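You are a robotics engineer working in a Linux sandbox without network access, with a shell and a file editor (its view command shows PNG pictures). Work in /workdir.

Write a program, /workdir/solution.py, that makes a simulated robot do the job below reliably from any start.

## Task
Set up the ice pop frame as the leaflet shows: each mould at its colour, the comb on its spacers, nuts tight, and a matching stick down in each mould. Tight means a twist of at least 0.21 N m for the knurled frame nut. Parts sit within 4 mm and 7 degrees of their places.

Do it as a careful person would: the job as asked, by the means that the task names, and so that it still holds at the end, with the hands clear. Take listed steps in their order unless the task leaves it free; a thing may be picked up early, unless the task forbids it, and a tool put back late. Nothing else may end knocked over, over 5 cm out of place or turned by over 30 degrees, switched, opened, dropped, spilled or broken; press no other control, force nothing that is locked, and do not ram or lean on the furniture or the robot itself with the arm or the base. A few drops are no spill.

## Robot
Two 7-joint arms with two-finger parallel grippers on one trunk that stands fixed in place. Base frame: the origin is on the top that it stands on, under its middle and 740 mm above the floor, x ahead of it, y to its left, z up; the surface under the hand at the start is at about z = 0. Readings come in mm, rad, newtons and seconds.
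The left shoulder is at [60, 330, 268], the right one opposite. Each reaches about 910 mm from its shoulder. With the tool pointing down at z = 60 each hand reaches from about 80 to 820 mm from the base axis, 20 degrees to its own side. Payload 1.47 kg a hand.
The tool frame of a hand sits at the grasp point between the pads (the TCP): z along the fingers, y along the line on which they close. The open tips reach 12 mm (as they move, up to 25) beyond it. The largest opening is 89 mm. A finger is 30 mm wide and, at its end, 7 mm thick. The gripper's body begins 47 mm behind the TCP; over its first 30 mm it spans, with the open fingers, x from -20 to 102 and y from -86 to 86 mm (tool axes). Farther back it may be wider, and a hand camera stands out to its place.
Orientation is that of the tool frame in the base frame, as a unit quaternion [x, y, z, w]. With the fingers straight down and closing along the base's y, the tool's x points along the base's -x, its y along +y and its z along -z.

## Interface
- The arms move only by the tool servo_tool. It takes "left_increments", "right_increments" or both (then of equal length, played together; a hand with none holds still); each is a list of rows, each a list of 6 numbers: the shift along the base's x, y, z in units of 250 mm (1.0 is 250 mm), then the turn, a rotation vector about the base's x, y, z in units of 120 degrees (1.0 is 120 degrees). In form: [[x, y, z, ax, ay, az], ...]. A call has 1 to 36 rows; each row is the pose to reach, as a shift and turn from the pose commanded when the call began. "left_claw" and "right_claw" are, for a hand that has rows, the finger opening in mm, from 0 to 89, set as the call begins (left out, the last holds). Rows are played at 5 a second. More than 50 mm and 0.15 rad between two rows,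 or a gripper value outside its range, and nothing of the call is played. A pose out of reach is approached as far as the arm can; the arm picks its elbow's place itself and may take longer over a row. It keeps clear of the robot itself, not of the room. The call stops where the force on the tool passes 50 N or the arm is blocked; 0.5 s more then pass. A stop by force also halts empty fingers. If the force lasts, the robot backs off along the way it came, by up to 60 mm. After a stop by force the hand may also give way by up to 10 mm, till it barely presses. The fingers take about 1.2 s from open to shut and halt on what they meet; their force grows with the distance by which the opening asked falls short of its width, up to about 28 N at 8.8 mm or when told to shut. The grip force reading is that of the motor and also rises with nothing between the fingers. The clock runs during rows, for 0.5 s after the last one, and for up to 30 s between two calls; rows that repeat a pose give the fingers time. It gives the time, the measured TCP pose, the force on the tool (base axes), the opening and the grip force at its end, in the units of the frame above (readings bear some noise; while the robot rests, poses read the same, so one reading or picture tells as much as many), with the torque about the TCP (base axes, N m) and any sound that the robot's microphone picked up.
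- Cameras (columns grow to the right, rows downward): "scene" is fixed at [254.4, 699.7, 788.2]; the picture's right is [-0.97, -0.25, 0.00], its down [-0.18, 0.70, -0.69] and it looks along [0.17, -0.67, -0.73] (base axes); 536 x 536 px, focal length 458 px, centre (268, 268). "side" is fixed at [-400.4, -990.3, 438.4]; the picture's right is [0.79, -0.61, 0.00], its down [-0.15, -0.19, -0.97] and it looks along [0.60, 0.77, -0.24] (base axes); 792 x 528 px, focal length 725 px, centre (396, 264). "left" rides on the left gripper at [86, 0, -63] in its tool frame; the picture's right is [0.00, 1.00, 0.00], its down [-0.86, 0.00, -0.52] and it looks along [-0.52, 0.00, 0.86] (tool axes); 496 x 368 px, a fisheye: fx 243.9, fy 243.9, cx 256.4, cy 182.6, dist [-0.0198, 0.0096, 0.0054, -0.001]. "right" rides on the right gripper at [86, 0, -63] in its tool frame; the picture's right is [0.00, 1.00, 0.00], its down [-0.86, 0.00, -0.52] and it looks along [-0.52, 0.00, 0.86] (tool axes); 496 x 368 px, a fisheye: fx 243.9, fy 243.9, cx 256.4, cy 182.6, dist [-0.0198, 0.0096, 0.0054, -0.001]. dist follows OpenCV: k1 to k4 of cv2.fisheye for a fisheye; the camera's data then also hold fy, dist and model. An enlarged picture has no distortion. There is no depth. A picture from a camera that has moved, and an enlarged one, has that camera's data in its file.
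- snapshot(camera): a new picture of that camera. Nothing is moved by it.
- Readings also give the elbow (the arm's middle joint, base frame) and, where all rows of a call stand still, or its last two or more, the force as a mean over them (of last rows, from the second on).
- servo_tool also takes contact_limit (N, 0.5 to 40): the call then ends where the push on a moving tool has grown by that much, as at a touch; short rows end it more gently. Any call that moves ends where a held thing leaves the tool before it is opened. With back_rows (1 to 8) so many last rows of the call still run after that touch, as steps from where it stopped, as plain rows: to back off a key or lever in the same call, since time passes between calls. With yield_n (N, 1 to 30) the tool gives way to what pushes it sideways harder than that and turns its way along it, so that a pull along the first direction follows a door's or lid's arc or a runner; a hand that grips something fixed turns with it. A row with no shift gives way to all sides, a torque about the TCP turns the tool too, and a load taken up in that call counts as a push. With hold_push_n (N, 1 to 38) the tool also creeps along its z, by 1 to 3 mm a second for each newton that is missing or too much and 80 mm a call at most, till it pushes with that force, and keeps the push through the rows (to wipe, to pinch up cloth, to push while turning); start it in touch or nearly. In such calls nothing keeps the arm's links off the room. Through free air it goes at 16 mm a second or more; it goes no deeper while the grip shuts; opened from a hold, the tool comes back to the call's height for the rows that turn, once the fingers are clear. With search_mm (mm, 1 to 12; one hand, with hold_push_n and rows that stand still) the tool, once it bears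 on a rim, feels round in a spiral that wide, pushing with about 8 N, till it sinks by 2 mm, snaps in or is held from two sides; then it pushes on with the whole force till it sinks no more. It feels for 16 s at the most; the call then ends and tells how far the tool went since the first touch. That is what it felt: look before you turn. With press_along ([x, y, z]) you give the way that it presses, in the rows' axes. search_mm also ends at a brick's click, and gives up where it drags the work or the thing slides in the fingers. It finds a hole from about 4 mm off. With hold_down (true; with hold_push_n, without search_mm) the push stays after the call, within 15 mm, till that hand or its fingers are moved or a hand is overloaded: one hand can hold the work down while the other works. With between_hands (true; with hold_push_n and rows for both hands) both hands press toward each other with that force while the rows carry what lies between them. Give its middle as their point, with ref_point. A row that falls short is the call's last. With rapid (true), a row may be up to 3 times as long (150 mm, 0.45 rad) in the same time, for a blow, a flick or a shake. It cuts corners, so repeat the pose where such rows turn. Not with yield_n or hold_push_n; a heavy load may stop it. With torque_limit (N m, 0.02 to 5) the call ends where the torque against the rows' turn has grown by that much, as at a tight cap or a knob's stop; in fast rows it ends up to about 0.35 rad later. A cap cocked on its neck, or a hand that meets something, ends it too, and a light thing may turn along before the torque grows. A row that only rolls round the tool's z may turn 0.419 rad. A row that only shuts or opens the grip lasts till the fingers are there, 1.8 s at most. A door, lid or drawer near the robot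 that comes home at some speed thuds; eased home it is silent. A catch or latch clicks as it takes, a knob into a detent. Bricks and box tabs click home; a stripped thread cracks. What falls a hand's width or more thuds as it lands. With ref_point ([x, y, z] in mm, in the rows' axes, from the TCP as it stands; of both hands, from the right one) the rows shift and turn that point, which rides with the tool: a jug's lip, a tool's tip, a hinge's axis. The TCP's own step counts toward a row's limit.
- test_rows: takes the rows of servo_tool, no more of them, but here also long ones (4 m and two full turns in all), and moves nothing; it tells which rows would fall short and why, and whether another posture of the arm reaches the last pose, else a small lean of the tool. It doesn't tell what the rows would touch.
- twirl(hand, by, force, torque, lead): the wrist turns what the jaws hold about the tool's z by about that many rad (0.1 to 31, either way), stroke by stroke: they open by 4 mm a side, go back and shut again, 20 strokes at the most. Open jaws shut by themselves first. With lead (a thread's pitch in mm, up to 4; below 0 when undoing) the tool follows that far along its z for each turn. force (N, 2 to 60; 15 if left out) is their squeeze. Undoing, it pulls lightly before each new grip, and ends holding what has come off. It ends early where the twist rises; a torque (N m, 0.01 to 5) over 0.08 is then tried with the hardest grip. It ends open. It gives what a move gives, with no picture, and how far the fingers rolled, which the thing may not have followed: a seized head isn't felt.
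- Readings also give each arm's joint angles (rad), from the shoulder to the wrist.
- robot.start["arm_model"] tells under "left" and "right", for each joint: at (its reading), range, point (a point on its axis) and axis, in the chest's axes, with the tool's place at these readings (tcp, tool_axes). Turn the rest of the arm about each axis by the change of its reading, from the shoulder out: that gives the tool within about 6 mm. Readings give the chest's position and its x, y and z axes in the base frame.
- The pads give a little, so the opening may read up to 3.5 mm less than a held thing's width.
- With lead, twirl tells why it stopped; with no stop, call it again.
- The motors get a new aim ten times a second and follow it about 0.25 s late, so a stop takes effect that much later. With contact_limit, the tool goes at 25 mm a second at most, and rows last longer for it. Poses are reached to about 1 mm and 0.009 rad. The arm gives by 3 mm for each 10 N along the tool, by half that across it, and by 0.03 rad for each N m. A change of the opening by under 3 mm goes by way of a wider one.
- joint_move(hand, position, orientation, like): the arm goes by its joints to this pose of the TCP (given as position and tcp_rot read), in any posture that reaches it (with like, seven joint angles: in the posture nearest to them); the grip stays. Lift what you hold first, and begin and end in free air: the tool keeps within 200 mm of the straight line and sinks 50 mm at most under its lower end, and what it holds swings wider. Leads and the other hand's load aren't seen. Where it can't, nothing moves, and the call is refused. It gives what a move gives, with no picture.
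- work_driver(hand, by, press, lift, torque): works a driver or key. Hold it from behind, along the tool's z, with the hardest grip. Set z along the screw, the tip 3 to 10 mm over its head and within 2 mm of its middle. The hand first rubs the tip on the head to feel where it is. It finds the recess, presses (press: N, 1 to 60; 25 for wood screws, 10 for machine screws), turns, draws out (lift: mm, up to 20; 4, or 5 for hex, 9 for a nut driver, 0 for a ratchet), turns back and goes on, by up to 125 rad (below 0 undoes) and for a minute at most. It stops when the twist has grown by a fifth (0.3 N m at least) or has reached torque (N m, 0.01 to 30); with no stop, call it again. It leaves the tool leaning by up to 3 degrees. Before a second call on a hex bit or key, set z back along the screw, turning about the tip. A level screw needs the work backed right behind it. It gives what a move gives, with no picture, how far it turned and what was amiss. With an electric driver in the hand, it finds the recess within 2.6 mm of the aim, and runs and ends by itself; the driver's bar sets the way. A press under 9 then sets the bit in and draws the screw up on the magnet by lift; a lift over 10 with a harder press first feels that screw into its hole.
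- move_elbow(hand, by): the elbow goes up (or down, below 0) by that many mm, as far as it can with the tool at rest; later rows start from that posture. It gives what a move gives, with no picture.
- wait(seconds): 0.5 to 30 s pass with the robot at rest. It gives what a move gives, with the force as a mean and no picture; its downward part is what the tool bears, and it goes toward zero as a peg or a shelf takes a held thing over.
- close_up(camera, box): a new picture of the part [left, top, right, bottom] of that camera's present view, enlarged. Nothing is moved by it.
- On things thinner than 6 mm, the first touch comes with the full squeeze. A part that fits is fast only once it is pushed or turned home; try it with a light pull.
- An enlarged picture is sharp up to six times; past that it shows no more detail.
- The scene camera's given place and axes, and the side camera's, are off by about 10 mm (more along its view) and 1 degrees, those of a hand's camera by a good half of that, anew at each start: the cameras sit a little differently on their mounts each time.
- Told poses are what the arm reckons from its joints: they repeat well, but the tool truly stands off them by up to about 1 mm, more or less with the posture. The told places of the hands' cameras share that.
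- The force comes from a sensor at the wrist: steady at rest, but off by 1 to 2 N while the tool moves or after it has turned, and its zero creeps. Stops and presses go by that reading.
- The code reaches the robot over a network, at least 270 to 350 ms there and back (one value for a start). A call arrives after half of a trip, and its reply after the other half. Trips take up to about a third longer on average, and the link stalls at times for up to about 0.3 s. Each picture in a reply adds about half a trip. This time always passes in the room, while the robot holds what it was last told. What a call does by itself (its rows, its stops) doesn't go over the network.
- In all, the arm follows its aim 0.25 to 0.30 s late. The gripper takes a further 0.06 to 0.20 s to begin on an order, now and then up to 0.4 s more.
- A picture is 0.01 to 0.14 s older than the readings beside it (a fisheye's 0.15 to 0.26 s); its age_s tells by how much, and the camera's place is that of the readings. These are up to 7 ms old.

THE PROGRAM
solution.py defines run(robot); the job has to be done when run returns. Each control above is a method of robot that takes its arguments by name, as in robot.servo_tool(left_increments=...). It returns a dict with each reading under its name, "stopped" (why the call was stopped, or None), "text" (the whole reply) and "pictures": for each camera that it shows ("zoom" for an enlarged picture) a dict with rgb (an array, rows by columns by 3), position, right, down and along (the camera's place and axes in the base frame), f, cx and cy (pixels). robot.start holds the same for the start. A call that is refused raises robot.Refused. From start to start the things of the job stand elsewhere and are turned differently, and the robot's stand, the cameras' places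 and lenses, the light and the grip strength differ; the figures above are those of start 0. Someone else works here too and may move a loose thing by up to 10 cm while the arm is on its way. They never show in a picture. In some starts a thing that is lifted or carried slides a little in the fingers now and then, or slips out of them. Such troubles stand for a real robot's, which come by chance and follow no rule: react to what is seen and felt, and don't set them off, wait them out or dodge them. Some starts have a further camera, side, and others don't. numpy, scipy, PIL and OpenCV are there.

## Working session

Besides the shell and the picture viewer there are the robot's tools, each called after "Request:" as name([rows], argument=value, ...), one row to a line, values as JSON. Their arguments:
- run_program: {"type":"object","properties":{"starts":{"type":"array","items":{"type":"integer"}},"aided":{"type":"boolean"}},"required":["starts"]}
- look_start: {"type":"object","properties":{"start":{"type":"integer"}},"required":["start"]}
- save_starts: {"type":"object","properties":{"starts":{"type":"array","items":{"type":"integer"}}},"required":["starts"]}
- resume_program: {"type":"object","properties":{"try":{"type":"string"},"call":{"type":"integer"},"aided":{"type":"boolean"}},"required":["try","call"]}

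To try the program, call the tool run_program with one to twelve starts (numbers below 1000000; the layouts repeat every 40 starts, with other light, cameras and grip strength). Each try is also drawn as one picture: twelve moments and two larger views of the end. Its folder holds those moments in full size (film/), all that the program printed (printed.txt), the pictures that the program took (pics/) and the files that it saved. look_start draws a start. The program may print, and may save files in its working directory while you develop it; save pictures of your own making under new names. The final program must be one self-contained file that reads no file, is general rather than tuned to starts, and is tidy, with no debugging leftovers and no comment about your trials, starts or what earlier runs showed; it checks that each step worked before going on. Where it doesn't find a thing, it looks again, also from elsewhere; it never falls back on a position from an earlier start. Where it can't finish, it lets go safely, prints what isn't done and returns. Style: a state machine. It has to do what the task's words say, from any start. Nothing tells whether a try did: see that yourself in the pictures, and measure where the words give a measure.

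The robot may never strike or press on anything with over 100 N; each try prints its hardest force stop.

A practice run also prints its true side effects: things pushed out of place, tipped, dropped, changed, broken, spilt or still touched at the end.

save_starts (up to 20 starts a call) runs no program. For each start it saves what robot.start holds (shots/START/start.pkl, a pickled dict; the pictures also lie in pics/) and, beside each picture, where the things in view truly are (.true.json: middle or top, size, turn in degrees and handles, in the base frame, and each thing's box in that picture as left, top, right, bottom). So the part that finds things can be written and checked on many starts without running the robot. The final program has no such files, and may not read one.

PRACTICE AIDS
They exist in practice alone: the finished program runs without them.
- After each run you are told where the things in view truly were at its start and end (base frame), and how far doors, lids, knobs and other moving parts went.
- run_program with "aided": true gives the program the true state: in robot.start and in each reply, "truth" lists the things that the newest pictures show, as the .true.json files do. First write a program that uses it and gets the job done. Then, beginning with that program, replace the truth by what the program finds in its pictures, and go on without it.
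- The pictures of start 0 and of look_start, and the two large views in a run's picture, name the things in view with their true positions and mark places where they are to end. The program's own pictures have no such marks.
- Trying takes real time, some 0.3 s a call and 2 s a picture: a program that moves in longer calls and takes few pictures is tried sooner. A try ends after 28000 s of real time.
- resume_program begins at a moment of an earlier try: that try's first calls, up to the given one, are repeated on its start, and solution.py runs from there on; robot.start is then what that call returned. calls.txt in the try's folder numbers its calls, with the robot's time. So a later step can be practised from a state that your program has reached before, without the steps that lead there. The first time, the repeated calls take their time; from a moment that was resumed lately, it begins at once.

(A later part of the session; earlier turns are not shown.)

```bash
cd /workdir && cat src/j_job.py
```

```text
# ---------------------------------------------------------------- the job

SEATINGS = {MOULDS: (10.0, PLATE_TOP), SPACERS: (PLATE_TOP, STUD_TOP), COMBS: (102.0, STUD_TOP),
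            NUTS: (114.0, STUD_TOP), STICKS: (42.5, 114.0)}
LOOSE = {MOULDS: 8, SPACERS: 5, COMBS: 4, NUTS: 15, STICKS: 4}
THREAD_PITCH = 2.5
TWIST = 0.3
PATIENCE = 14


class Seat:
    """A place in the frame for one part. The part's foot enters it at the mouth and ends at the height."""

    def __init__(self, cell, kind, colour, x):
        self.cell, self.kind, self.colour, self.x = cell, kind, colour, x
        self.height, self.mouth = SEATINGS[kind]
        self.tight = False

    def __str__(self):
        return f"{self.colour} {self.kind.name} at {self.x:+.0f} mm"

    @property
    def part(self):
        return next((part for part in self.cell.riders if part.seat is self), None)

    @property
    def done(self):
        return self.part is not None and (self.tight or self.kind is not NUTS)

    @property
    def pose(self):
        base = self.cell.frame.pose
        for part in self.cell.riders:
            if part.kind is COMBS and self.kind is STICKS:
                base = part.pose @ shift(-Z * part.seat.height)
        return base @ shift([self.x, 0, self.height])

    def poses(self, step=15):
        step = step if self.kind.is_round else 360 if self.kind is COMBS else 180
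        return [self.pose @ turn(Z * yaw * DEG) for yaw in range(0, 360, step)]

    def nearest(self, pose):
        return max(self.poses(1), key=lambda seated: seated[:3, 0] @ pose[:3, 0])

    def holds(self, part):
        """Whether this part sits here. A nut does so anywhere on its thread."""
        if (part.kind, part.colour) != (self.kind, self.colour):
            return False
        off = part.bulk - apply(self.pose, part.kind.middle)
        if self.kind is NUTS:
            off[2] -= np.clip(off[2], 0, self.mouth - self.height)
        return norm(off) < 3.5 and norm(turn_between(part.pose, self.nearest(part.pose))) < 6 * DEG

    def take(self, part):
        rise = max(0, part.pose[2, 3] - self.pose[2, 3]) if self.kind is NUTS else 0
        self.tight &= rise < 3
        part.pose = shift(Z * rise * (not self.tight)) @ self.nearest(part.pose)
        part.seat, part.at_rest = self, True


def seats_for(cell, labels):
    """All seats, in the leaflet's order."""
    seats = []
    for kind, colour, count in PARTS:
        places = [x for x, label in zip(SLOTS, labels) if label == colour] or (STUDS if count == 2 else [0.0])
        seats += [Seat(cell, kind, colour, x) for x in places]
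    return seats


def next_transfer(cell, parts, seats, shunned):
    """The best move toward filling these seats: straight in, by way of the table, or first of a part in the way."""
    on_frame = [part for part in parts if Space([cell.frame]).gap(part.balls(), floor=False) < 25 < part.bulk[2] - 50]
    pairs = min((list(zip(parts, order)) for order in itertools.permutations(seats)),
                key=lambda pairs: sum(norm(part.middle - seat.pose[:3, 3]) ** 2 - 1e7 * (part.seat is seat)
                                      for part, seat in pairs))
    pairs = [(part, seat) for part, seat in pairs if part in on_frame] or pairs
    planners = [(GripPlanner(cell, part, shunned), seat) for part, seat in pairs]
    plans = [planner.plan_into(seat) for planner, seat in planners]
    if not any(plans):
        plans = [planner.plan_aside(seat.pose[:3, 3]) for planner, seat in planners if not planner.part.seat]
    if any(plans):
        return min(filter(None, plans), key=lambda plan: plan.cost)
    for part, seat in pairs:
        gaps = {other: Space([other]).gap(part.balls(), 100, floor=False) for other in cell.parts() if not other.seat}
        for other in sorted(gaps, key=gaps.get):
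            if other is not part and gaps[other] < 70:
                if plan := GripPlanner(cell, other, shunned).plan_aside(other.middle):
                    return plan
    for part, _ in pairs:
        cell.things.remove(part)
    raise Trouble(f"the {parts[0]} can't be gripped as it seems to lie")


class Job:
    """The state machine. Each state is a method that does one step, checks it, and returns the next state."""

    def __init__(self, robot):
        self.cell = Cell(robot)
        self.lookout = Lookout(self.cell)
        self.seats, self.shunned = [], []
        self.transfer = None
        self.most_done = self.tries = 0

    def run(self):
        state = self.survey
        while state:
            try:
                state = state()
            except Trouble as trouble:
                print(f"Trouble in '{state.__name__}': {trouble}")
                self.tries += 1
                state = self.recover if self.tries < PATIENCE else self.give_up

    def survey(self):
        self.seats = seats_for(self.cell, self.lookout.survey())
        return self.choose

    def choose(self):
        """Plans the next transfer for the first step of the leaflet that isn't done."""
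        cell = self.cell
        self.transfer = None
        for seat, part in itertools.product(self.seats, cell.parts()):
            if not seat.part and not part.seat and seat.holds(part):
                seat.take(part)
        seats = [seat for seat in self.seats if not seat.done]
        done = len(self.seats) - len(seats)
        self.tries, self.most_done = (0, done) if done > self.most_done else (self.tries + 1, self.most_done)
        if self.tries >= PATIENCE:
            return self.give_up
        if not seats:
            return self.inspect
        kind, colour = seats[0].kind, seats[0].colour
        seats = [seat for seat in seats if seat.kind is kind and seat.colour == colour]
        parts = [part for part in cell.parts(kind, colour) if not part.seat or part.seat in seats]
        if not parts:
            raise Trouble(f"no {colour} {kind.name} is in sight")
        for part in parts:
            if not part.at_rest and not part.studied:
                self.lookout.study(part)
                return self.choose
        self.transfer = next_transfer(cell, parts, seats, self.shunned)
        return self.approach

    def approach(self):
        """Takes the open hand over the part, and looks whether it is still there."""
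        plan, cell = self.transfer, self.cell
        arm, part, grip, pick = plan.arm, plan.part, plan.grip, plan.pick
        try:
            arm.travel(grip.backed_off(pick), grip.opening, between(grip.backed_off(pick), pick))
        except NoWay:
            self.shunned.append((arm, pick))
            return self.choose
        view = arm.picture_of(part)
        if part.refit([view], cell.things, span=10) < SEEN or self.lookout.doubts([view], part):
            raise Trouble(f"the {part} isn't where it was")
        self.lookout.check_around(view, part.bulk)
        moved = norm((plan.pick - pick)[:3, 3]) > 5 or norm(turn_between(pick, plan.pick)) > 0.12
        if moved or GripPlanner(cell, part, []).tightness(arm, grip, plan.pick) == np.inf:
            return self.choose
        return self.grip

    def grip(self):
        plan = self.transfer
        arm, part, grip = plan.arm, plan.part, plan.grip
        arm.play([plan.pick @ shift(-Z * back) for back in (grip.standoff - 8, 7, 3, 0)], contact_limit=5)
        if norm((arm.pose - plan.pick)[:3, 3]) > 3:
            raise Trouble(f"the fingers met something on the way to the {part}")
        if isinstance(grip, Hook):
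            return self.drag
        arm.grip_to(0)
        if not -4 < arm.opening - grip.width < 3:
            raise Trouble(f"the {part} isn't between the fingers")
        arm.load, arm.load_in_tool = part, inverse(grip.in_part)
        return self.tighten if part.seat else self.carry

    def carry(self):
        plan, arm = self.transfer, self.transfer.arm
        arm.lift_clear()
        above = shift(Z * (plan.depth + (18 if plan.seat else 30))) @ plan.place
        arm.travel(above, onward=between(above, plan.place))
        return self.aim

    def drag(self):
        plan, arm = self.transfer, self.transfer.arm
        if arm.play(between(arm.aim, plan.goal @ plan.grip.in_part), contact_limit=12):
            raise Trouble(f"the {plan.part} caught on something")
        return self.release

    def aim(self):
        """Finds, from one place, how the part sits in the fingers and where its seat is."""
        plan, arm = self.transfer, self.transfer.arm
        wide = arm.picture_of(plan.part)
        close = arm.picture(plan.part.middle, min(2.6 * plan.part.shape.radius + 25, 130))
        seen = self.lookout.fit_load(arm, [close, wide], roll=0.3 + abs(plan.grip.roll) / 3)
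        if plan.seat:
            if not seen:
                raise Trouble(f"the {plan.part} isn't seen in the fingers")
            if not self.lookout.fit_frame([wide]):
                raise Trouble("the frame isn't where it was")
            plan.goal = plan.seat.nearest(plan.goal)
        return self.lower

    def lower(self):
        """Lowers the part onto its goal, slowly where it enters the seat and where it comes to rest."""
        plan, arm, depth = self.transfer, self.transfer.arm, self.transfer.depth
        heights = np.r_[np.arange(depth + 4, depth - 6, -2.0), np.arange(depth - 9, 3, -5.0), 1.5]
        heights = [height for height in heights if 1 < height < plan.short + 1] + [-0.5]
        poses = [shift(Z * height) @ plan.place for height in heights]
        arm.play(between(arm.aim, poses[0]) + poses[1:], contact_limit=7)
        if plan.seat and plan.short > LOOSE[plan.part.kind]:
            return self.feel
        return self.tighten if plan.seat and plan.part.kind is NUTS else self.release

    def feel(self):
        """Feels round for the seat, where the part has stopped short of it."""
        plan, arm, short = self.transfer, self.transfer.arm, self.transfer.short
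        arm.play([arm.aim] * 3, hold_push_n=8, search_mm=4, press_along=[0, 0, -1])
        arm.aim = arm.pose
        if plan.short > max(short - 3, LOOSE[plan.part.kind]):
            raise Trouble(f"the {plan.part} doesn't go into its seat")
        plan.goal = shift(-Z * plan.short) @ plan.part.pose
        return self.lower

    def tighten(self):
        plan, arm = self.transfer, self.transfer.arm
        for _ in range(8):
            reply = self.cell.call("twirl", hand=arm.hand, by=8, lead=THREAD_PITCH, torque=TWIST)
            arm.aim = arm.pose
            arm.picture_of(plan.part)
            if reply["stopped"] or "twist" in reply["text"]:
                break
        plan.seat.tight = True
        return self.release

    def release(self):
        plan, arm = self.transfer, self.transfer.arm
        arm.load = None
        arm.grip_to(plan.grip.opening)
        arm.move(between(arm.aim, plan.grip.backed_off(arm.aim), 20))
        return self.check

    def check(self):
        """Looks whether the part stays where it was put."""
        plan, part, things = self.transfer, self.transfer.part, self.cell.things
        part.pose, part.at_rest = plan.goal, plan.seat is None
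        view = plan.arm.picture_of(part)
        if plan.seat:
            self.lookout.fit_frame([view])
        if part.refit([view], things, span=4) < SEEN or (plan.seat and not plan.seat.holds(part)):
            raise Trouble(f"the {part} isn't where it was put")
        if plan.seat:
            plan.seat.take(part)
            fit([view], [part.freedom()], things, (3, 2))
        return self.choose

    def recover(self):
        """Sets down what is still held, or else frees the hand and looks anew where the trouble was."""
        plan, cell = self.transfer, self.cell
        if not self.seats:
            return self.survey
        if not plan:
            self.lookout.rescan(cell.frame.middle)
            return self.choose
        arm, part = plan.arm, plan.part
        self.shunned.append((arm, plan.place if arm.load else plan.pick))
        cell.call("wait", seconds=1.5)
        if arm.load and arm.is_gripping and not part.seat:
            plan.seat, plan.goal = None, GripPlanner(cell, part, self.shunned).place_aside(arm, plan.grip)
            return self.carry
        arm.load = part.seat = self.transfer = None
        cell.things.remove(part)
        arm.back_out()
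        self.lookout.rescan(part.bulk)
        return self.choose

    def inspect(self):
        """Looks over the finished frame from both sides, which also leaves the hands clear of it."""
        cell, views = self.cell, []
        for _ in range(3):
            self.lookout.look(apply(cell.frame.pose, [[x, 0, 110] for x in SLOTS]), 290, views, pitches=(0, -20))
        self.lookout.follow_frame(views)
        amiss = [part for part in cell.riders if self.lookout.doubts(views, part)]
        for part in amiss:
            cell.things.remove(part)
        if amiss:
            raise Trouble(f"the {amiss[0]} isn't in its seat")
        print("The frame is set up.")

    def give_up(self):
        for arm in self.cell.arms:
            with contextlib.suppress(Trouble):
                if arm.load:
                    arm.play(between(arm.aim, shift(Z * (25 - arm.aim[2, 3])) @ arm.aim), contact_limit=4)
                arm.load = None
                arm.back_out()
        print("Not done:", ", ".join(str(seat) for seat in self.seats if not seat.done) or "the whole job")


def run(robot):
    Job(robot).run()
```

```bash
cd /workdir && cat src/a_geometry.py src/b_models.py
```

```text
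"""Sets up the ice pop frame in the leaflet's order: moulds, spacers, comb, nuts, sticks.

Every thing is found by fitting its shape to pictures from the hand cameras. Lengths are in mm,
angles in rad, and a pose is a 4 x 4 matrix in the base frame unless its name says otherwise.
"""
import contextlib
import functools
import itertools

import cv2
import numpy as np
from scipy import fft, ndimage
from scipy.spatial import ConvexHull, distance
from scipy.spatial.transform import Rotation

DEG = np.pi / 180
X, Y, Z = np.eye(3)
HANDS = ("left", "right")


# ---------------------------------------------------------------- geometry

def norm(v):
    return np.sqrt(np.sum(np.square(v), axis=-1))


def unit(v):
    return v / np.maximum(norm(v), 1e-9)[..., None]


def wrap(angle):
    return (angle + np.pi) % (2 * np.pi) - np.pi


def shift(v):
    pose = np.eye(4)
    pose[:3, 3] = v
    return pose


def turn(vector):
    pose = np.eye(4)
    pose[:3, :3] = cv2.Rodrigues(np.asarray(vector, float))[0]
    return pose


def inverse(pose):
    back = np.eye(4)
    back[:3, :3] = pose[:3, :3].T
    back[:3, 3] = -back[:3, :3] @ pose[:3, 3]
    return back


def apply(pose, points):
    return np.asarray(points, float) @ pose[:3, :3].T + pose[:3, 3]


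def flat(x, y, yaw, z=0.0):
    return shift([x, y, z]) @ turn(Z * yaw)


def heading(v):
    return np.arctan2(v[1], v[0])


def turn_between(a, b):
    """The rotation vector, in base axes, that takes pose a to pose b."""
    return Rotation.from_matrix(b[:3, :3] @ a[:3, :3].T).as_rotvec()


def lean_between(u, v):
    """The shortest rotation vector that takes direction u to direction v."""
    axis = np.cross(u, v)
    if norm(axis) < 1e-6:
        axis = np.cross(u, Y if abs(u[1]) < 0.9 else X)
    return unit(axis) * np.arccos(np.clip(u @ v, -1, 1))


def about(point, vector):
    return shift(point) @ turn(vector) @ shift(-np.asarray(point))


def tilt_of(pose):
    return np.arccos(np.clip(pose[2, 2], -1, 1))


# ---------------------------------------------------------------- shapes

def oblong(sx, sy, z, corner=0.0, at=(0, 0), steps=4):
    """A level ring of points round a rectangle, whose corners may be rounded."""
    ring = []
    for k, (u, v) in enumerate([(1, 1), (-1, 1), (-1, -1), (1, -1)]):
        for a in (k + np.linspace(0, 1, steps + 1 if corner else 1)) * np.pi / 2:
            ring.append([at[0] + u * (sx / 2 - corner) + corner * np.cos(a),
                         at[1] + v * (sy / 2 - corner) + corner * np.sin(a), z])
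    return np.array(ring)


def circle(diameter, z, at=(0, 0), steps=28):
    a = np.arange(steps) * 2 * np.pi / steps
    return np.c_[at[0] + diameter / 2 * np.cos(a), at[1] + diameter / 2 * np.sin(a), np.full(steps, z)]


class Solid:
    """A convex solid through rings of points, given from the lowest up."""

    def __init__(self, *rings, drawn=True):
        rings = np.array(rings)
        after = np.roll(rings, -1, axis=1)
        sides = unit(np.cross(after[:-1] - rings[:-1], rings[1:] - rings[:-1]))
        top = unit(np.cross(rings[0], after[0]).sum(0))
        caps = np.broadcast_to(top, rings[:1].shape)
        faces = np.concatenate([-caps, sides, caps])
        level = np.stack([rings, after, faces[:-1], faces[1:]], axis=2)
        rising = np.stack([rings[:-1], rings[1:], sides, np.roll(sides, 1, axis=1)], axis=2)
        edges = np.concatenate([level, rising]).reshape(-1, 4, 3)
        self.edges = edges if drawn else edges[:0]
        self.corners = rings.reshape(-1, 3)
        self.normals = np.vstack([sides.reshape(-1, 3), -top, top])
        on_face = np.vstack([rings[:-1].reshape(-1, 3), rings[0, 0], rings[-1, 0]])
        self.offsets = np.sum(self.normals * on_face, axis=1)
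        self.middle = self.corners.mean(0)
        self.radius = norm(self.corners - self.middle).max()

    def cuts(self, eye, points):
        """Which of the lines from the eye to these points pass through the solid."""
        rays = points - eye
        along = np.clip(rays @ (self.middle - eye) / np.sum(rays * rays, axis=1), 0, 1)
        near = norm(eye + rays * along[:, None] - self.middle) < self.radius
        if near.any():
            slope = rays[near] @ self.normals.T
            slope[slope == 0] = 1e-9
            at = (self.offsets - 0.2 - self.normals @ eye) / slope
            near[near] = np.where(slope < 0, at, 0).max(1) < np.minimum(np.where(slope > 0, at, 1).min(1), 1)
        return near


def block(sx, sy, low, high, at=(0, 0), drawn=True):
    return Solid(oblong(sx, sy, low, at=at), oblong(sx, sy, high, at=at), drawn=drawn)


def box(sx, sy, low, high, at=(0, 0), corner=0.0, pose=np.eye(4)):
    """A box for planning: its pose, its half sizes and the radius of its upright corners."""
    return pose @ shift([*at, (low + high) / 2]), np.array([sx, sy, high - low]) / 2, corner


class Shape:
    """Solids and the rims of their holes, as points along every edge that can show in a picture.

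    A rim is a ring with the way that its face looks. The boxes stand for the shape when moves are planned.
    """

    def __init__(self, solids, rims=(), spacing=2.0, boxes=()):
        self.solids, self.boxes = solids, boxes
        edges = [s.edges for s in solids]
        for ring, normal in rims:
            facing = np.broadcast_to(normal, ring.shape)
            edges.append(np.stack([ring, np.roll(ring, -1, axis=0), facing, facing], axis=1))
        edges = np.concatenate(edges)
        counts = np.ceil(norm(edges[:, 1] - edges[:, 0]) / spacing + 0.013).astype(int)
        along = np.concatenate([(np.arange(n) + 0.5) / n for n in counts])[:, None]
        start, end, self.face_a, self.face_b = np.repeat(edges, counts, axis=0).transpose(1, 0, 2)
        self.points = start + along * (end - start)
        self.tangents = unit(end - start)
        bend = np.sum(self.face_a * self.face_b, axis=1)
        self.on_rim = np.all(self.face_a == self.face_b, axis=1)
        self.sharp = (bend < 0.75) | self.on_rim
        self.corners = np.vstack([s.corners for s in solids])
        self.low, self.high = self.corners.min(0), self.corners.max(0)
        self.middle = (self.low + self.high) / 2
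        self.radius = norm(self.corners - self.middle).max()

    def hides(self, eye, points):
        hidden = np.zeros(len(points), bool)
        for solid in self.solids:
            hidden |= solid.cuts(eye, points)
        return hidden


# ---------------------------------------------------------------- the things of the job

SLOTS = (np.arange(6) - 2.5) * 48
STUDS = (-170.0, 170.0)
PLATE_TOP, STUD_TOP = 80.0, 130.0
RIM_FOOT, MOULD_TOP = 70.0, 84.0
SPACER_TOP, COMB_TOP, NUT_TOP = 22.0, 12.0, 18.0
BLADE_TOP, STICK_TOP = 71.0, 116.0
CUPS = [(60 * i, 43 * j) for i in (-1, 0, 1) for j in (-1, 1)]
TABLE_SIZE = np.array([812.0, 1287.0])

FRAME = Shape(
    [block(372, 90, 77, PLATE_TOP), block(296, 3, 54, PLATE_TOP + 0.4, (0, -45.5), drawn=False)]
    + [block(3, 90, 0, 77, (x, 0), drawn=False) for x in (-184.5, 184.5)]
    + [block(372, 90, 0, 4, drawn=False)]
    + [Solid(circle(7.9, PLATE_TOP, (x, 0)), circle(7.9, STUD_TOP - 0.9, (x, 0)), circle(6.1, STUD_TOP, (x, 0)))
       for x in STUDS],
    [(np.array([[-148, -47, PLATE_TOP], [148, -47, PLATE_TOP]]), np.array([Z, -Z]))]
    + [(oblong(27.6, 51.6, PLATE_TOP, at=(x, 0)), Z) for x in SLOTS]
    + [(oblong(27.6, 51.6, 77, at=(x, 0)), np.array([-Y, X, Y, -X])) for x in SLOTS],
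    spacing=2.5,
    boxes=[box(372, 92, 0, PLATE_TOP, (0, -1))] + [box(8, 8, PLATE_TOP, STUD_TOP, (x, 0), 4) for x in STUDS])
MOULD = Shape(
    [Solid(oblong(32, 56, RIM_FOOT, 8), oblong(32, 56, MOULD_TOP, 8)),
     Solid(oblong(19, 43, 0, 6), oblong(26, 50, RIM_FOOT, 7))],
    [(oblong(21.6, 45.6, MOULD_TOP, 4), Z)],
    boxes=[box(32, 56, RIM_FOOT, MOULD_TOP, corner=8), box(24, 48, 0, RIM_FOOT, corner=6)])
SPACER = Shape(
    [Solid(circle(20, 0), circle(20, SPACER_TOP))], [(circle(11.6, SPACER_TOP), Z), (circle(11.6, 0), -Z)],
    spacing=1.5, boxes=[box(20, 20, 0, SPACER_TOP, corner=10)])
COMB = Shape(
    [block(368, 36, 0, COMB_TOP)],
    [(oblong(13, 17, COMB_TOP, at=(x, 0)), Z) for x in SLOTS] + [(circle(9.5, COMB_TOP, (x, 0)), Z) for x in STUDS]
    + [(oblong(4, 9.5, COMB_TOP, at=(x, -13.25)), Z) for x in SLOTS],
    spacing=2.5, boxes=[box(368, 36, 0, COMB_TOP)])
NUT = Shape(
    [Solid(circle(27.6, 6), circle(27.6, NUT_TOP - 0.3)), Solid(circle(18, 0), circle(18, 6))],
    [(circle(8.4, NUT_TOP), Z)],
    spacing=1.6, boxes=[box(28, 28, 6, NUT_TOP, corner=14), box(18, 18, 0, 6, corner=9)])
STICK = Shape(
    [Solid(oblong(12, 16, BLADE_TOP, 3, steps=2), oblong(12, 16, STICK_TOP - 3, 3, steps=2),
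           oblong(9, 12, STICK_TOP, 3, steps=2)),
     Solid(oblong(1, 8, 0), oblong(3, 10, 6), oblong(3, 10, BLADE_TOP))],
    spacing=1.5, boxes=[box(12, 16, BLADE_TOP, STICK_TOP, corner=3), box(3, 10, 0, BLADE_TOP)])
RACK = Shape(
    [block(180, 160, 0, 5.5)] + [block(30, 54, 5.5, 29, at, drawn=False) for at in CUPS],
    [(oblong(sx, sy, 29, corner, at, 1), Z) for at in CUPS for sx, sy, corner in ((23, 47, 3), (30.4, 54.6, 4))],
    spacing=6, boxes=[box(180, 160, 0, 6)] + [box(31, 55, 0, 29, at, 5) for at in CUPS])
HOLDER = Shape([block(150, 110, 0, 74)], spacing=5, boxes=[box(151, 111, 0, 75)])
LEAFLET = Shape(
    [Solid(oblong(408, 2, 6), oblong(408, 2, 264, at=(0, 152))), block(408, 195, 0, 3, (0, 97), drawn=False)],
    spacing=10,
    boxes=[box(410, 60, 0, 305, (0, 27), pose=turn(X * -30.5 * DEG)), box(410, 200, 0, 5, (0, 98)),
           box(410, 100, 0, 170, (0, 150))])
TABLE = Shape(
    [block(*TABLE_SIZE, -1, 0)], spacing=8,
    boxes=[box(1000, 5000, 0, 3000, (TABLE_SIZE[0] / 2 + 520, 0)),
           box(900, 1000, 0, 180, (0, TABLE_SIZE[1] / 2 + 650)),
           box(5000, 1000, 0, 3000, (0, -TABLE_SIZE[1] / 2 - 750))])


def tip_reach(opening):
    """How far the finger tips reach beyond the TCP."""
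    return np.sqrt(55 ** 2 - ((opening - 18) / 2) ** 2) - 30


def finger_layer(width, start, end, inner, outer, corner, drawn=True):
    rings = [oblong(width, end - start, depth, corner, (0, (start + end) / 2), 3) for depth in (inner, outer)]
    return Solid(*[apply(turn(X * -np.pi / 2), ring) for ring in rings], drawn=drawn)


FINGER = Shape([finger_layer(29, 0.7, 40, 0, 1.5, 4.5), finger_layer(30, 0, 40, 1.5, 7.3, 4.5),
                finger_layer(16, 10, 55, 7.3, 13.8, 6)], spacing=1.5)
KNUCKLE = Shape([Solid(oblong(28, 60, -85, at=(0, 14)), oblong(28, 52, -66, at=(0, 18)),
                       oblong(28, 18, -39, at=(0, 7)))], spacing=50)
PALM = Shape([Solid(oblong(66, 90, -135), oblong(44, 100, -47))], spacing=50)

COLUMN = Shape([Solid(circle(127, 0), circle(127, 8)), Solid(circle(104, 8), circle(94, 50), circle(94, 310)),
                block(50, 60, 15, 60, (-72, 0))], spacing=50)
STAND = Shape([Solid(circle(104, 0, (-10, 0)), circle(104, 45, (-10, 0))), block(190, 60, 45, 100, (-40, 0)),
               Solid(circle(44, 100, (-35, 0)), circle(44, 300, (-62, 0)))], spacing=50)


def finger_poses(opening):
    return [turn(Z * side) @ shift([0, opening / 2, tip_reach(opening)]) for side in (0, np.pi)]


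NO_BALLS = np.zeros((0, 4))
FINGER_BALLS = np.array(
    [[x, 3.7, z, 3.7] for x in (-11.3, -3.8, 3.8, 11.3) for z in (-3.7, -10)]
    + [[x, 3.7, z, 3.7] for x in (-11.3, 11.3) for z in (-17, -24, -31, -37)]
    + [[x, 9.5, z, 5] for x in (-3.3, 3.3) for z in (-14, -22, -30, -38)])
PALM_BALLS = np.array(
    [[0, y, -66, 22] for y in (-31, -10, 10, 31)] + [[0, y, -98, 29] for y in (-20, 20)]
    + [[-38, 0, -92, 20], [-38, 0, -112, 20], [86, 0, -63, 20], [62, 0, -80, 9], [45, 0, -91, 9]]
    + [[0, 0, z, 43] for z in (-135, -170, -205, -245)])


@functools.cache
def hand_balls(opening):
    """Balls (x, y, z, radius) that cover a hand, in the tool frame."""
    link = np.linspace([6, opening / 2 + 12, tip_reach(opening) - 47, 7.5],
                       [6, 47 + 0.37 * opening, -37 - 0.35 * opening, 6.5], 5)
    links = [link * [x, y, 1, 1] for x in (-1, 1) for y in (-1, 1)]
    return np.vstack([move_balls(pose, FINGER_BALLS) for pose in finger_poses(opening)] + links + [PALM_BALLS])


def move_balls(pose, balls):
    return np.c_[apply(pose, balls[:, :3]), balls[:, 3]]


@functools.cache
def shape_balls(shape):
    """Balls that cover a shape's boxes."""
    balls = []
    for pose, half, _ in shape.boxes:
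        counts = np.ceil(half / 9.5).astype(int)
        cells = itertools.product(*[(2 * np.arange(n) + 1 - n) / n for n in counts])
        balls += [[*apply(pose, half * cell), 0.85 * norm(half / counts)] for cell in cells]
    return np.array(balls)


class Kind:
    """A kind of loose part.

    Its rests are the turns by which it may lie, and its likenesses the half turns that keep its outline. It is
    gripped at one height, across one of its widths (by the hand's yaw), with the tips one of its depths beyond.
    """

    def __init__(self, name, shape, rests, likenesses, grip_height, widths, depths, bulk=None):
        self.name, self.shape = name, shape
        self.grip_height, self.widths, self.depths = grip_height, widths, depths
        self.is_round = len(widths) > 4
        self.rests = [np.eye(4)] + [turn(vector * DEG) for vector in rests]
        corners = (bulk or shape).corners
        self.middle = (corners.min(0) + corners.max(0)) / 2
        self.size = np.ptp(corners, axis=0)
        self.likenesses = [about(self.middle, axis * np.pi) for axis in likenesses]
        hull, dice = ConvexHull(corners), np.random.default_rng(0)
        a, b, c = corners[hull.simplices].transpose(1, 0, 2)
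        areas = np.cumsum(norm(np.cross(b - a, c - a)))
        faces = np.searchsorted(areas, (np.arange(160) + 0.5) / 160 * areas[-1])
        self.skin = np.einsum("nk,nkj->nj", dice.dirichlet([1, 1, 1], 160), corners[hull.simplices[faces]])
        self.skin_normals = hull.equations[faces, :3] * hull.area / 160
        self.area = hull.area


MOULDS = Kind("mould", MOULD, [Y * 84.7, X * 84.7, Y * 180], [], 77, {0: 56, 90: 32, 180: 56, 270: 32}, (5, 1))
SPACERS = Kind("spacer", SPACER, [Y * 90], [], 13, dict.fromkeys(range(0, 360, 15), 20), (8, 3))
COMBS = Kind("comb", COMB, [], [Z], 6, {0: 36, 180: 36}, (4.7, 1))
NUTS = Kind("nut", NUT, [Y * 90, Y * 180], [Y], 12, dict.fromkeys(range(0, 360, 15), 28), (7, 3))
STICKS = Kind("stick", STICK, [Y * 90, X * 90], [Y], 98, {0: 16, 90: 12, 180: 16, 270: 12}, (13, 3, -1),
              bulk=STICK.solids[0])
FLAVOURS = ("orange", "pink", "green")
PARTS = ([(MOULDS, colour, 2) for colour in FLAVOURS] + [(SPACERS, "white", 2), (COMBS, "blue", 1), (NUTS, "yellow", 2)]
         + [(STICKS, colour, 2) for colour in FLAVOURS])
```

```bash
cd /workdir && cat src/e_arm.py src/f_motion.py src/g_cell.py
```

```text
# ---------------------------------------------------------------- the arms' kinematics

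class Linkage:
    """One arm's joints: where they put the tool and the links, and which angles reach a pose."""

    def __init__(self, model, chest):
        self.told = np.array(model["at"])
        self.low, self.high = np.array(model["range"]).T
        self.points = apply(chest, model["point"])
        self.axes = unit(np.array(model["axis"]) @ chest[:3, :3].T)
        self.tool = shift(apply(chest, model["tcp"]))
        self.tool[:3, :3] = Rotation.from_matrix(chest[:3, :3] @ np.array(model["tool_axes"]).T).as_matrix()
        self.cross = np.array([np.cross(np.eye(3), axis) for axis in self.axes])
        self.shoulder = self.points[0]
        self.sense = np.sign(self.axes[0, 2])

    def forward(self, joints):
        """The tool's pose, and a point on and the direction of each joint's axis."""
        change = (joints - self.told)[:, None, None]
        steps = np.tile(np.eye(4), (7, 1, 1))
        steps[:, :3, :3] += np.sin(change) * self.cross + (1 - np.cos(change)) * self.cross @ self.cross
        steps[:, :3, 3] = self.points - np.einsum("kij,kj->ki", steps[:, :3, :3], self.points)
        links = np.array(list(itertools.accumulate(steps, np.matmul)))
        points = np.einsum("kij,kj->ki", links[:, :3, :3], self.points) + links[:, :3, 3]
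        return links[-1] @ self.tool, points, np.einsum("kij,kj->ki", links[:, :3, :3], self.axes)

    def follow(self, joints, pose, swivel=1.0):
        """The angles that reach this pose by the least change, or None. Without swivel the elbow keeps its side."""
        share = np.array([1, 1, swivel, 1, 1, 1, 1])
        for _ in range(25):
            tool, points, axes = self.forward(joints)
            error = np.r_[(pose[:3, 3] - tool[:3, 3]) / 300, cv2.Rodrigues(pose[:3, :3] @ tool[:3, :3].T)[0][:, 0]]
            if np.abs(error).max() < 1e-3:
                inside = np.all((joints > self.low + 0.04) & (joints < self.high - 0.04))
                return joints if inside and norm(points[4] - points[1]) < 643 else None
            rates = np.r_[np.cross(axes, tool[:3, 3] - points).T / 300, axes.T] * share
            step = share * (rates.T @ np.linalg.solve(rates @ rates.T + 5e-4 * np.eye(6), error))
            joints = joints + step * min(1, 0.5 / np.abs(step).max())
        return None

    def posture(self, pose):
        """The angles for this pose with the elbow straight up, or None."""
        out = apply(pose, [0, 0, -247]) - self.shoulder
        if not 140 < norm(out) < 725:
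            return None
        far = norm(out[:2])
        shoulder, elbow = np.interp(far, [190, 400, 720], [-1.1, 0, 1.1]), np.interp(far, [190, 400, 720], [3, 2.4, 0.8])
        joints = np.array([self.sense * heading(out), shoulder, 0, elbow, 0, np.pi - shoulder - elbow, 0])
        rest = self.forward(joints)[0][:3, :3].T @ pose[:3, :3]
        joints[6] = self.sense * np.arctan2(rest[1, 0] - rest[0, 1], rest[0, 0] + rest[1, 1])
        joints = self.follow(joints, pose, swivel=0.0)
        return joints if joints is not None and np.all(np.abs(joints[4:]) < [2.2, 2.45, 2.85]) else None

    def balls(self, joints):
        """Balls that cover the moving links, from the upper arm to the wrist."""
        _, p, a = self.forward(joints)
        _, side, up, elbow, out, wrist, _ = a * self.sense
        return np.array([[*centre, radius] for centre, radius in [
            (p[1] + 70 * side, 55), (p[1] + 70 * up + 70 * side, 52), (p[1] + 135 * up + 45 * side, 58),
            (p[1] + 190 * up, 52), (p[2] - 50 * up - 45 * elbow, 58), (p[3], 52), (p[3] - 72 * elbow, 55),
            (p[4] - 290 * out - 60 * elbow, 55), (p[4] - 235 * out - 25 * elbow, 55), (p[4] - 180 * out, 48),
            (p[4] - 125 * out - 35 * wrist, 48), (p[4] - 65 * out - 65 * wrist, 42), (p[4] - 60 * wrist, 45),
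            (p[4], 48)]])

    def column(self):
        return np.array([[*self.shoulder[:2], z, max(50, 66 - z / 9)] for z in range(0, 280, 30)])


# ---------------------------------------------------------------- moving

CAMERA = shift([86, 0, -63]) @ turn(Y * -31.1 * DEG) @ turn(Z * np.pi / 2)
STAND_BALLS = np.array([[-10, 0, 25, 58], [-10, 0, 70, 52], [-85, 0, 85, 40]]
                       + [[-22 - 0.135 * z, 0, z, 27] for z in range(120, 1000, 30)])
JOINT_LEVERS = np.array([450, 500, 300, 400, 200, 270, 100])
OPEN = 89.0


class Trouble(Exception):
    """A step did not go as planned."""


class NoWay(Trouble):
    """An arm can't get to a pose."""


@functools.cache
def pointing_down(yaw, pitch=0.0):
    """The tool's axes with its x, the camera's side, toward yaw. Pitch lifts that side."""
    return turn(Z * yaw) @ turn(X * np.pi) @ turn(Y * pitch)


def blend(start, goal, share):
    return shift(share * (goal - start)[:3, 3]) @ about(start[:3, 3], share * turn_between(start, goal)) @ start


def between(start, goal, step=45.0):
    """Poses along the straight way from start to goal, at most a row apart."""
    count = int(max(norm((goal - start)[:3, 3]) / step, norm(turn_between(start, goal)) / 0.13)) + 1
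    return [blend(start, goal, k / count) for k in range(1, count + 1)]


def ball_gaps(balls, others):
    return (distance.cdist(balls[:, :3], others[:, :3]) - others[:, 3]).min(1, initial=np.inf) - balls[:, 3]


class Space:
    """The boxes of some bodies, and some balls, that are to be kept clear of."""

    def __init__(self, bodies, balls=NO_BALLS):
        boxes = [(inverse(body.pose @ pose), half, corner) for body in bodies for pose, half, corner in body.shape.boxes]
        boxes.append((shift(Z * 500), np.array([5000, 5000, 500]), 0))
        self.backs, self.halves, self.corners = map(np.array, zip(*boxes))
        self.balls = balls

    def box_gaps(self, points, which):
        backs, corners = self.backs[which], self.corners[which][:, None]
        out = np.abs(points @ backs[:, :3, :3].transpose(0, 2, 1) + backs[:, None, :3, 3]) - self.halves[which][:, None]
        x, y, z = out[..., 0] + corners, out[..., 1] + corners, out[..., 2]
        side = np.hypot(np.maximum(x, 0), np.maximum(y, 0)) + np.minimum(np.maximum(x, y), 0) - corners
        return np.hypot(np.maximum(side, 0), np.maximum(z, 0)) + np.minimum(np.maximum(side, z), 0)

    def gap(self, balls, enough=30.0, floor=True):
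        """How far these balls are from the nearest thing, up to what is enough."""
        middle = balls[:, :3].mean(0, keepdims=True)
        spread = np.max(norm(balls[:, :3] - middle) + balls[:, 3])
        near = self.box_gaps(middle, slice(None))[:, 0] < spread + enough
        near[-1] &= floor
        to_boxes = (self.box_gaps(balls[:, :3], near) - balls[:, 3]).min(initial=enough)
        return min(to_boxes, ball_gaps(balls, self.balls).min())


class Arm:
    """One arm with its hand and camera."""

    def __init__(self, cell, hand):
        self.cell, self.hand = cell, hand
        chest = shift(cell.readings["chest position"])
        chest[:3, :3] = np.transpose(cell.readings["chest axes"])
        self.linkage = Linkage(cell.readings["arm_model"][hand], chest)
        self.lens = cell.readings["pictures"][hand]
        self.mount = Mount()
        self.load = self.load_in_tool = None
        self.aim = self.pose

    def reading(self, name):
        return np.array(self.cell.readings[f"{self.hand}_{name}"], float)

    @property
    def pose(self):
        pose = shift(self.reading("position"))
        pose[:3, :3] = Rotation.from_quat(self.reading("tcp_rot")).as_matrix()
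        return pose

    @property
    def joints(self):
        return self.reading("joint angles")

    @property
    def opening(self):
        return float(np.clip(self.reading("gripper_width"), 0, OPEN))

    @property
    def other(self):
        return next(arm for arm in self.cell.arms if arm is not self)

    @property
    def is_gripping(self):
        return self.opening > 1.5 and self.reading("gripper_force") > 8

    def carried_balls(self):
        """Balls for the hand and its load, in the tool frame."""
        load = [move_balls(self.load_in_tool, shape_balls(self.load.shape))] if self.load else []
        return np.vstack([hand_balls(self.opening)] + load)

    def balls(self, joints):
        return np.vstack([self.linkage.balls(joints), move_balls(self.linkage.forward(joints)[0], self.carried_balls())])

    def gap(self, space, joints, carried):
        """How far the arm, with these balls at its tool, is from the room and from its own upper links."""
        links, carried = self.linkage.balls(joints), move_balls(self.linkage.forward(joints)[0], carried)
        folded = min(ball_gaps(carried, links[:9]).min() - 15, 200 * (2.62 - joints[5]))
        return min(space.gap(carried), space.gap(links[3:], 40) - 10, folded)

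    def swing(self, pose):
        """The bearing of the wrist from the shoulder, and the heading of the camera's side, for a pose."""
        bearing = heading(pose[:3, 3] - 250 * pose[:3, 2] - self.linkage.shoulder)
        return np.array([bearing, bearing + wrap(heading(pose[:3, 1]) + np.pi / 2 - bearing)])

    def effort(self, goal, start=None):
        """About how many seconds a move to this pose takes; more where the arm would reach backward."""
        start = self.pose if start is None else start
        swing = self.swing(goal)
        seconds = max(*np.abs(swing - self.swing(start)) * [2.2, 1.5], norm(goal[:3, 3] - start[:3, 3]) / 200)
        return seconds + 6 * max(0, abs(swing[0]) - 1.4)

    def picture(self, point=None, width=None, slope=1.0):
        """A view that is so many mm wide about a point, or else a wide one whose borders lie at that slope."""
        size, f = np.array(self.lens["rgb"].shape[1::-1]), self.lens["f"]
        centre = np.array([self.lens["cx"], 0.0])
        if point is not None:
            local = apply(inverse(self.pose @ CAMERA @ self.mount.pose), point)
            centre += [0, self.lens["cy"]] + f * np.arctan2(norm(local[:2]), local[2]) * unit(local[:2])
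            slope = min(slope, width / 2 / norm(local))
        half = min(f * np.arctan(np.sqrt(2) * slope) / np.sqrt(2), size[1] / 2)
        centre = np.clip(centre, half, size - half)
        reply = self.cell.call("close_up", camera=self.hand, box=[int(v) for v in (*(centre - half), *(centre + half))])
        hand = [Body(shape, self.pose @ pose) for shape in (FINGER, KNUCKLE) for pose in finger_poses(self.opening)]
        balls = np.vstack([self.linkage.balls(self.joints), self.other.balls(self.other.joints), STAND_BALLS[9:]])
        trunk = [Body(STAND, np.eye(4))] + [Body(COLUMN, flat(*arm.linkage.shoulder[:2], 0)) for arm in self.cell.arms]
        return View(reply["pictures"]["zoom"], self.mount, hand + [Body(PALM, self.pose)] + trunk, balls)

    def picture_of(self, part):
        return self.picture(part.bulk, 600 if part.kind is COMBS else 170, slope=1.4)

    def rows(self, poses):
        start = self.aim
        rows = [[*(pose[:3, 3] - start[:3, 3]) / 250, *turn_between(start, pose) / (120 * DEG)] for pose in poses]
        return {f"{self.hand}_increments": np.array(rows).tolist()}

    def one_call(self, poses):
        """As many of these poses as one call can take."""
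        start = self.pose
        return list(itertools.takewhile(lambda pose: norm(turn_between(start, pose)) < 3.0, poses[:34]))

    def play(self, poses, claw=None, **options):
        """Takes the tool through these poses. Returns why it was stopped, or None."""
        if claw is not None:
            options[f"{self.hand}_claw"] = float(claw)
        stopped = self.cell.call("servo_tool", **self.rows(poses), **options)["stopped"]
        off = norm(self.pose[:3, 3] - poses[-1][:3, 3]) > 2.5 or norm(turn_between(self.pose, poses[-1])) > 0.02
        self.aim = blend(poses[-1], self.pose, 1.0 if stopped or off else 0.2)
        return stopped

    def grip_to(self, opening):
        self.play([self.aim], opening)

    def confirm(self, poses):
        verdict = self.cell.call("test_rows", **self.rows(poses))["text"]
        if "fall short" in verdict:
            raise NoWay(verdict)

    def move(self, poses, claw=None):
        """Plays poses through free air, and makes sure that the last one was reached."""
        stopped = self.play(poses, claw)
        if stopped or norm(self.pose[:3, 3] - poses[-1][:3, 3]) > 8 or norm(turn_between(self.pose, poses[-1])) > 0.06:
            raise Trouble(stopped or f"the {self.hand} hand fell short")

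    def lift_clear(self):
        """Lifts the load straight up, till it is clear of what was round it."""
        space, balls = self.cell.space(self.load), self.load.balls()
        height = next((height for height in range(10, 130, 5) if space.gap(balls + [0, 0, height, 0]) > 12), 130)
        self.move(between(self.aim, shift(Z * height) @ self.aim, 20))

    def back_out(self):
        """Lets go, and draws the hand back from whatever is near it."""
        if self.is_gripping or self.opening < 1.5:
            self.grip_to(min(self.opening + 8, OPEN))
        if self.pose[2, 3] < 220:
            self.play(between(self.aim, self.aim @ shift(-Z * 50)), contact_limit=10)

    def raised(self, joints, z):
        """The angles with the tool at height z, drawn in or let out as far as the arm's reach needs."""
        pose = self.linkage.forward(joints)[0]
        out = unit((pose[:3, 3] - self.linkage.shoulder) * [1, 1, 0])
        for stretch in (0, -50, 50, -130):
            angles = self.linkage.follow(joints, shift(Z * (z - pose[2, 3]) + out * stretch) @ pose, swivel=0.0)
            if angles is not None:
                return angles
        return joints

    def stations(self, knots):
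        """Joint angles along straight lines between these knots, half a row apart, with a rest at each knot."""
        path = []
        for start, end in zip(knots, knots[1:]):
            poses = [self.linkage.forward(joints)[0] for joints in np.linspace(start, end, 9)]
            rows = np.cumsum([0] + [max(norm(b[:3, 3] - a[:3, 3]) / 42, norm(turn_between(a, b)) / 0.128, 1e-6)
                                    for a, b in zip(poses, poses[1:])])
            if rows[-1] > 0.03:
                shares = np.interp(np.linspace(0, rows[-1], 2 * int(rows[-1]) + 3), rows, np.linspace(0, 1, 9))
                path += [start + share * (end - start) for share in shares[1:]] + [end, end]
        return path[:-2] or [knots[-1]] * 2

    def route(self, end, space):
        """The best way to these joint angles, straight or up, over and down, or None."""
        start, carried = self.joints, self.carried_balls()
        least = min(4, *[self.gap(space, joints, carried) for joints in (start, end)]) - 0.7
        top = max(self.linkage.forward(joints)[0][2, 3] for joints in (start, end))
        best, best_cost = None, np.inf
        for rise in (None, 0, 35, 80, 140, 220):
            knots = [start, end] if rise is None else [start, *[self.raised(q, top + rise) for q in (start, end)], end]
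            path = self.stations(knots)
            cost = len(path)
            for joints in path:
                gap = self.gap(space, joints, carried) if cost < best_cost else -np.inf
                cost += np.square(max(0, 26 - gap) / 7) if gap > least else np.inf
            if cost < best_cost:
                best, best_cost = path, cost
        return best

    def detour(self, end, space):
        """A way to these joint angles round whatever is in between, grown at random from both ends, or None."""
        ends, carried, dice = np.array([self.joints, end]), self.carried_balls(), np.random.default_rng(0)
        least = np.array([self.gap(space, joints, carried) - 1 for joints in ends])

        def is_free(joints):
            out = (self.linkage.forward(joints)[1][4] - self.linkage.shoulder) @ turn(Z * self.linkage.sense * joints[0])[:3, 0]
            needed = min(14, *(least + 25 * np.abs(joints - ends).max(1)))
            return out > 75 and self.gap(space, joints, carried) > needed

        def is_open(a, b):
            return all(map(is_free, np.linspace(b, a, 2 + int(np.abs((a - b) * JOINT_LEVERS).sum() / 25))[:-1]))

        trees = [[[joints]] for joints in ends]
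        for _ in range(500):
            target = dice.uniform([ends[:, 0].min() - 0.6, -1.1, 0, 0.8, 0, -0.5, -2.8],
                                  [ends[:, 0].max() + 0.6, 0.8, 0, 2.8, 0, 0.5, 2.8])
            target[5] += np.pi - target[1] - target[3]
            reached = []
            for tree in sorted(trees, key=len):
                chain = min(tree, key=lambda chain: norm((chain[-1] - target) * JOINT_LEVERS))
                if not reached:
                    target = chain[-1] + (target - chain[-1]) * min(1, 120 / norm((target - chain[-1]) * JOINT_LEVERS))
                if not is_open(chain[-1], target):
                    break
                tree.append(chain + [target])
                reached.append(tree)
            if len(reached) == 2:
                rest, knots = trees[0][-1][1:] + trees[1][-1][-2::-1], [ends[0]]
                while rest:
                    skip = next((k for k in range(len(rest) - 1, 0, -1) if is_open(knots[-1], rest[k])), 0)
                    knots, rest = knots + [rest[skip]], rest[skip + 1:]
                return self.stations(knots)
        return None

    def drive(self, path, goal, claw=None, onward=()):
        """Follows a route. Where the elbow would stray too far from it, the arm first takes the planned posture."""
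        rows = [(joints, self.linkage.forward(joints)[0]) for joints in path[1:-1:2]] + [(path[-1], goal)]
        space = self.cell.space(self.load, balls=self.other.balls(self.other.joints))
        while rows:
            usable = max(1, self.rows_in_posture(space, rows))
            poses = self.one_call([pose for _, pose in rows[:usable]])
            if len(poses) > 3:
                self.confirm(poses)
            self.move(poses, claw)
            planned, rows = rows[len(poses) - 1][0], rows[len(poses):]
            ahead = rows[:6] or [(self.linkage.follow(planned, pose, swivel=0.0), pose) for pose in onward]
            if self.rows_in_posture(space, ahead) < len(ahead):
                self.cell.call("joint_move", hand=self.hand, position=poses[-1][:3, 3].tolist(), like=planned.tolist(),
                               orientation=Rotation.from_matrix(poses[-1][:3, :3]).as_quat().tolist())
                self.aim = self.pose
        if onward:
            self.confirm(onward)

    def rows_in_posture(self, space, rows):
        """How many of these rows the arm can take with its links close enough to the planned ones."""
        joints = self.joints
        for count, (planned, pose) in enumerate(rows):
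            joints = self.linkage.follow(joints, pose)
            if joints is None or planned is None:
                return count
            links = self.linkage.balls(joints)[3:]
            off = norm(links - self.linkage.balls(planned)[3:]).max()
            if off > 230 or (off > 30 and space.gap(links) < 22):
                return count
        return len(rows)

    def travel(self, goal, claw=None, onward=()):
        """Goes to a pose in free air, from which the onward poses can be reached. The other arm makes way."""
        end, space = self.linkage.posture(goal), self.cell.space(self.load)
        path = None if end is None else self.route(end, space) or self.detour(end, space)
        if not path:
            raise NoWay(f"no free way for the {self.hand} arm")
        postures = path[::-2] + [self.linkage.follow(end, pose) for pose in onward]
        self.other.make_way(np.vstack([self.balls(joints) for joints in postures if joints is not None]))
        self.drive(path, goal, claw, onward)

    def gap_to(self, joints, swept):
        """How far the arm is from the balls that the other one sweeps. Its shoulder, which can't leave, needs less room."""
        gaps = ball_gaps(self.balls(joints), swept)
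        return min(gaps[3:].min(), np.inf if gaps[:3].min() > 22 else gaps[:3].min())

    def make_way(self, swept):
        """Parks the arm clear of these balls, and well away from the work, unless it is clear already."""
        if self.gap_to(self.joints, swept) > 45:
            return
        space = self.cell.space(self.load, balls=self.other.balls(self.other.joints))
        roll = np.clip(self.joints[6], -2.5, 2.5)
        postures = [np.array([bearing, shoulder, 0, elbow, 0, np.pi - shoulder - elbow, roll])
                    for bearing in np.arange(-160, 161, 20) * DEG
                    for shoulder, elbow in ((-0.5, 2.35), (0.0, 1.9), (0.3, 1.2), (-0.7, 1.9))]
        work = swept[:, :3].mean(0)
        postures.sort(key=lambda joints: np.abs(joints - self.joints).max()
                      - min(norm(self.linkage.forward(joints)[0][:3, 3] - work), 750) / 280)
        parkings = [(joints, self.gap_to(joints, swept)) for joints in postures
                    if self.gap(space, joints, self.carried_balls()) > 15]
        parkings = [joints for joints, gap in sorted(parkings, key=lambda pair: pair[1] < 100) if gap > 45]
        for way, count in ((self.route, 12), (self.detour, 2)):
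            for joints in parkings[:count]:
                if path := way(joints, space):
                    self.drive(path, self.linkage.forward(joints)[0])
                    return
        raise NoWay(f"the {self.hand} arm can't make way")


# ---------------------------------------------------------------- the robot and what it knows of the room

class Cell:
    """The robot, and the things that it has found."""

    def __init__(self, robot):
        self.robot = robot
        self.readings = dict(robot.start)
        self.arms = [Arm(self, hand) for hand in HANDS]
        self.trunk = np.vstack([STAND_BALLS] + [arm.linkage.column() for arm in self.arms])
        self.table = self.frame = None
        self.things = []

    def call(self, name, **arguments):
        try:
            reply = getattr(self.robot, name)(**arguments)
        except self.robot.Refused as refusal:
            raise Trouble(f"{name} was refused: {refusal}") from None
        self.readings.update(reply)
        for arm in self.arms:
            if arm.load:
                arm.load.pose = arm.pose @ arm.load_in_tool
        return reply

    def space(self, *left_out, balls=NO_BALLS):
        bodies = [body for body in self.things + [self.table] if body and body not in left_out]
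        return Space(bodies, np.vstack([self.trunk, balls]) + [0, 0, 0, 12])

    def parts(self, kind=None, colour=None):
        return [thing for thing in self.things
                if isinstance(thing, Part) and kind in (None, thing.kind) and colour in (None, thing.colour)]

    @property
    def riders(self):
        """The parts that sit in the frame."""
        return [part for part in self.parts() if part.seat]

    def table_points(self):
        steps = [np.linspace(-side / 2 + 50, side / 2 - 50, int(side / 70)) for side in TABLE_SIZE]
        points = apply(self.table.pose, [[x, y, 15] for x, y in itertools.product(*steps)])
        return points[distance.cdist(points, [arm.linkage.shoulder for arm in self.arms]).min(1) < 850]

    def go_to_see(self, points, far, earlier=(), arms=None, pitches=(28,)):
        """Takes a camera to where it adds most to the earlier views of these points. Returns its arm."""
        points, options = np.array(points, float), []
        sights = [(unit(view.eye - points), view.holds(view.project(points)), view.shows(points, self.things), view)
                  for view in earlier]
        aims = points[::max(1, len(points) // 25)]
        for arm, aim, yaw, pitch in itertools.product(arms or self.arms, aims, np.arange(0, 360, 30) * DEG, pitches):
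            camera = pointing_down(yaw, pitch * DEG) @ CAMERA
            camera[:3, 3] = aim - far * camera[:3, 2]
            local = apply(inverse(camera), points)
            worth = 1.0 * np.all(np.abs(local[:, :2] / local[:, 2:] + [0, 0.3]) < [0.9, 0.55], axis=1)
            for ray, in_field, shown, view in sights:
                alike = np.exp(12 * (np.sum(unit(camera[:3, 3] - points) * ray, axis=1) - 1))
                worth *= (1 - 0.45 * shown) * (1 - 0.7 * alike * in_field)
                if view.mount is arm.mount:
                    worth *= 1 - 0.2 * max(0, view.told[:3, 0] @ camera[:3, 0]) ** 2
            tool = camera @ inverse(CAMERA)
            effort = arm.effort(tool)
            crowded = ball_gaps(move_balls(tool, PALM_BALLS), arm.other.linkage.balls(arm.other.joints)).min() < 120
            options.append((worth.sum() / (7 + effort + 3 * crowded), arm, tool))
        space = self.space(*[arm.load for arm in self.arms])
        for _, arm, tool in sorted(options, key=lambda option: -option[0]):
            joints = arm.linkage.posture(tool)
            if joints is not None and arm.gap(space, joints, arm.carried_balls()) > 25:
                with contextlib.suppress(NoWay):
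                    arm.travel(tool)
                    return arm
        raise NoWay("no camera can get a view of it")
```

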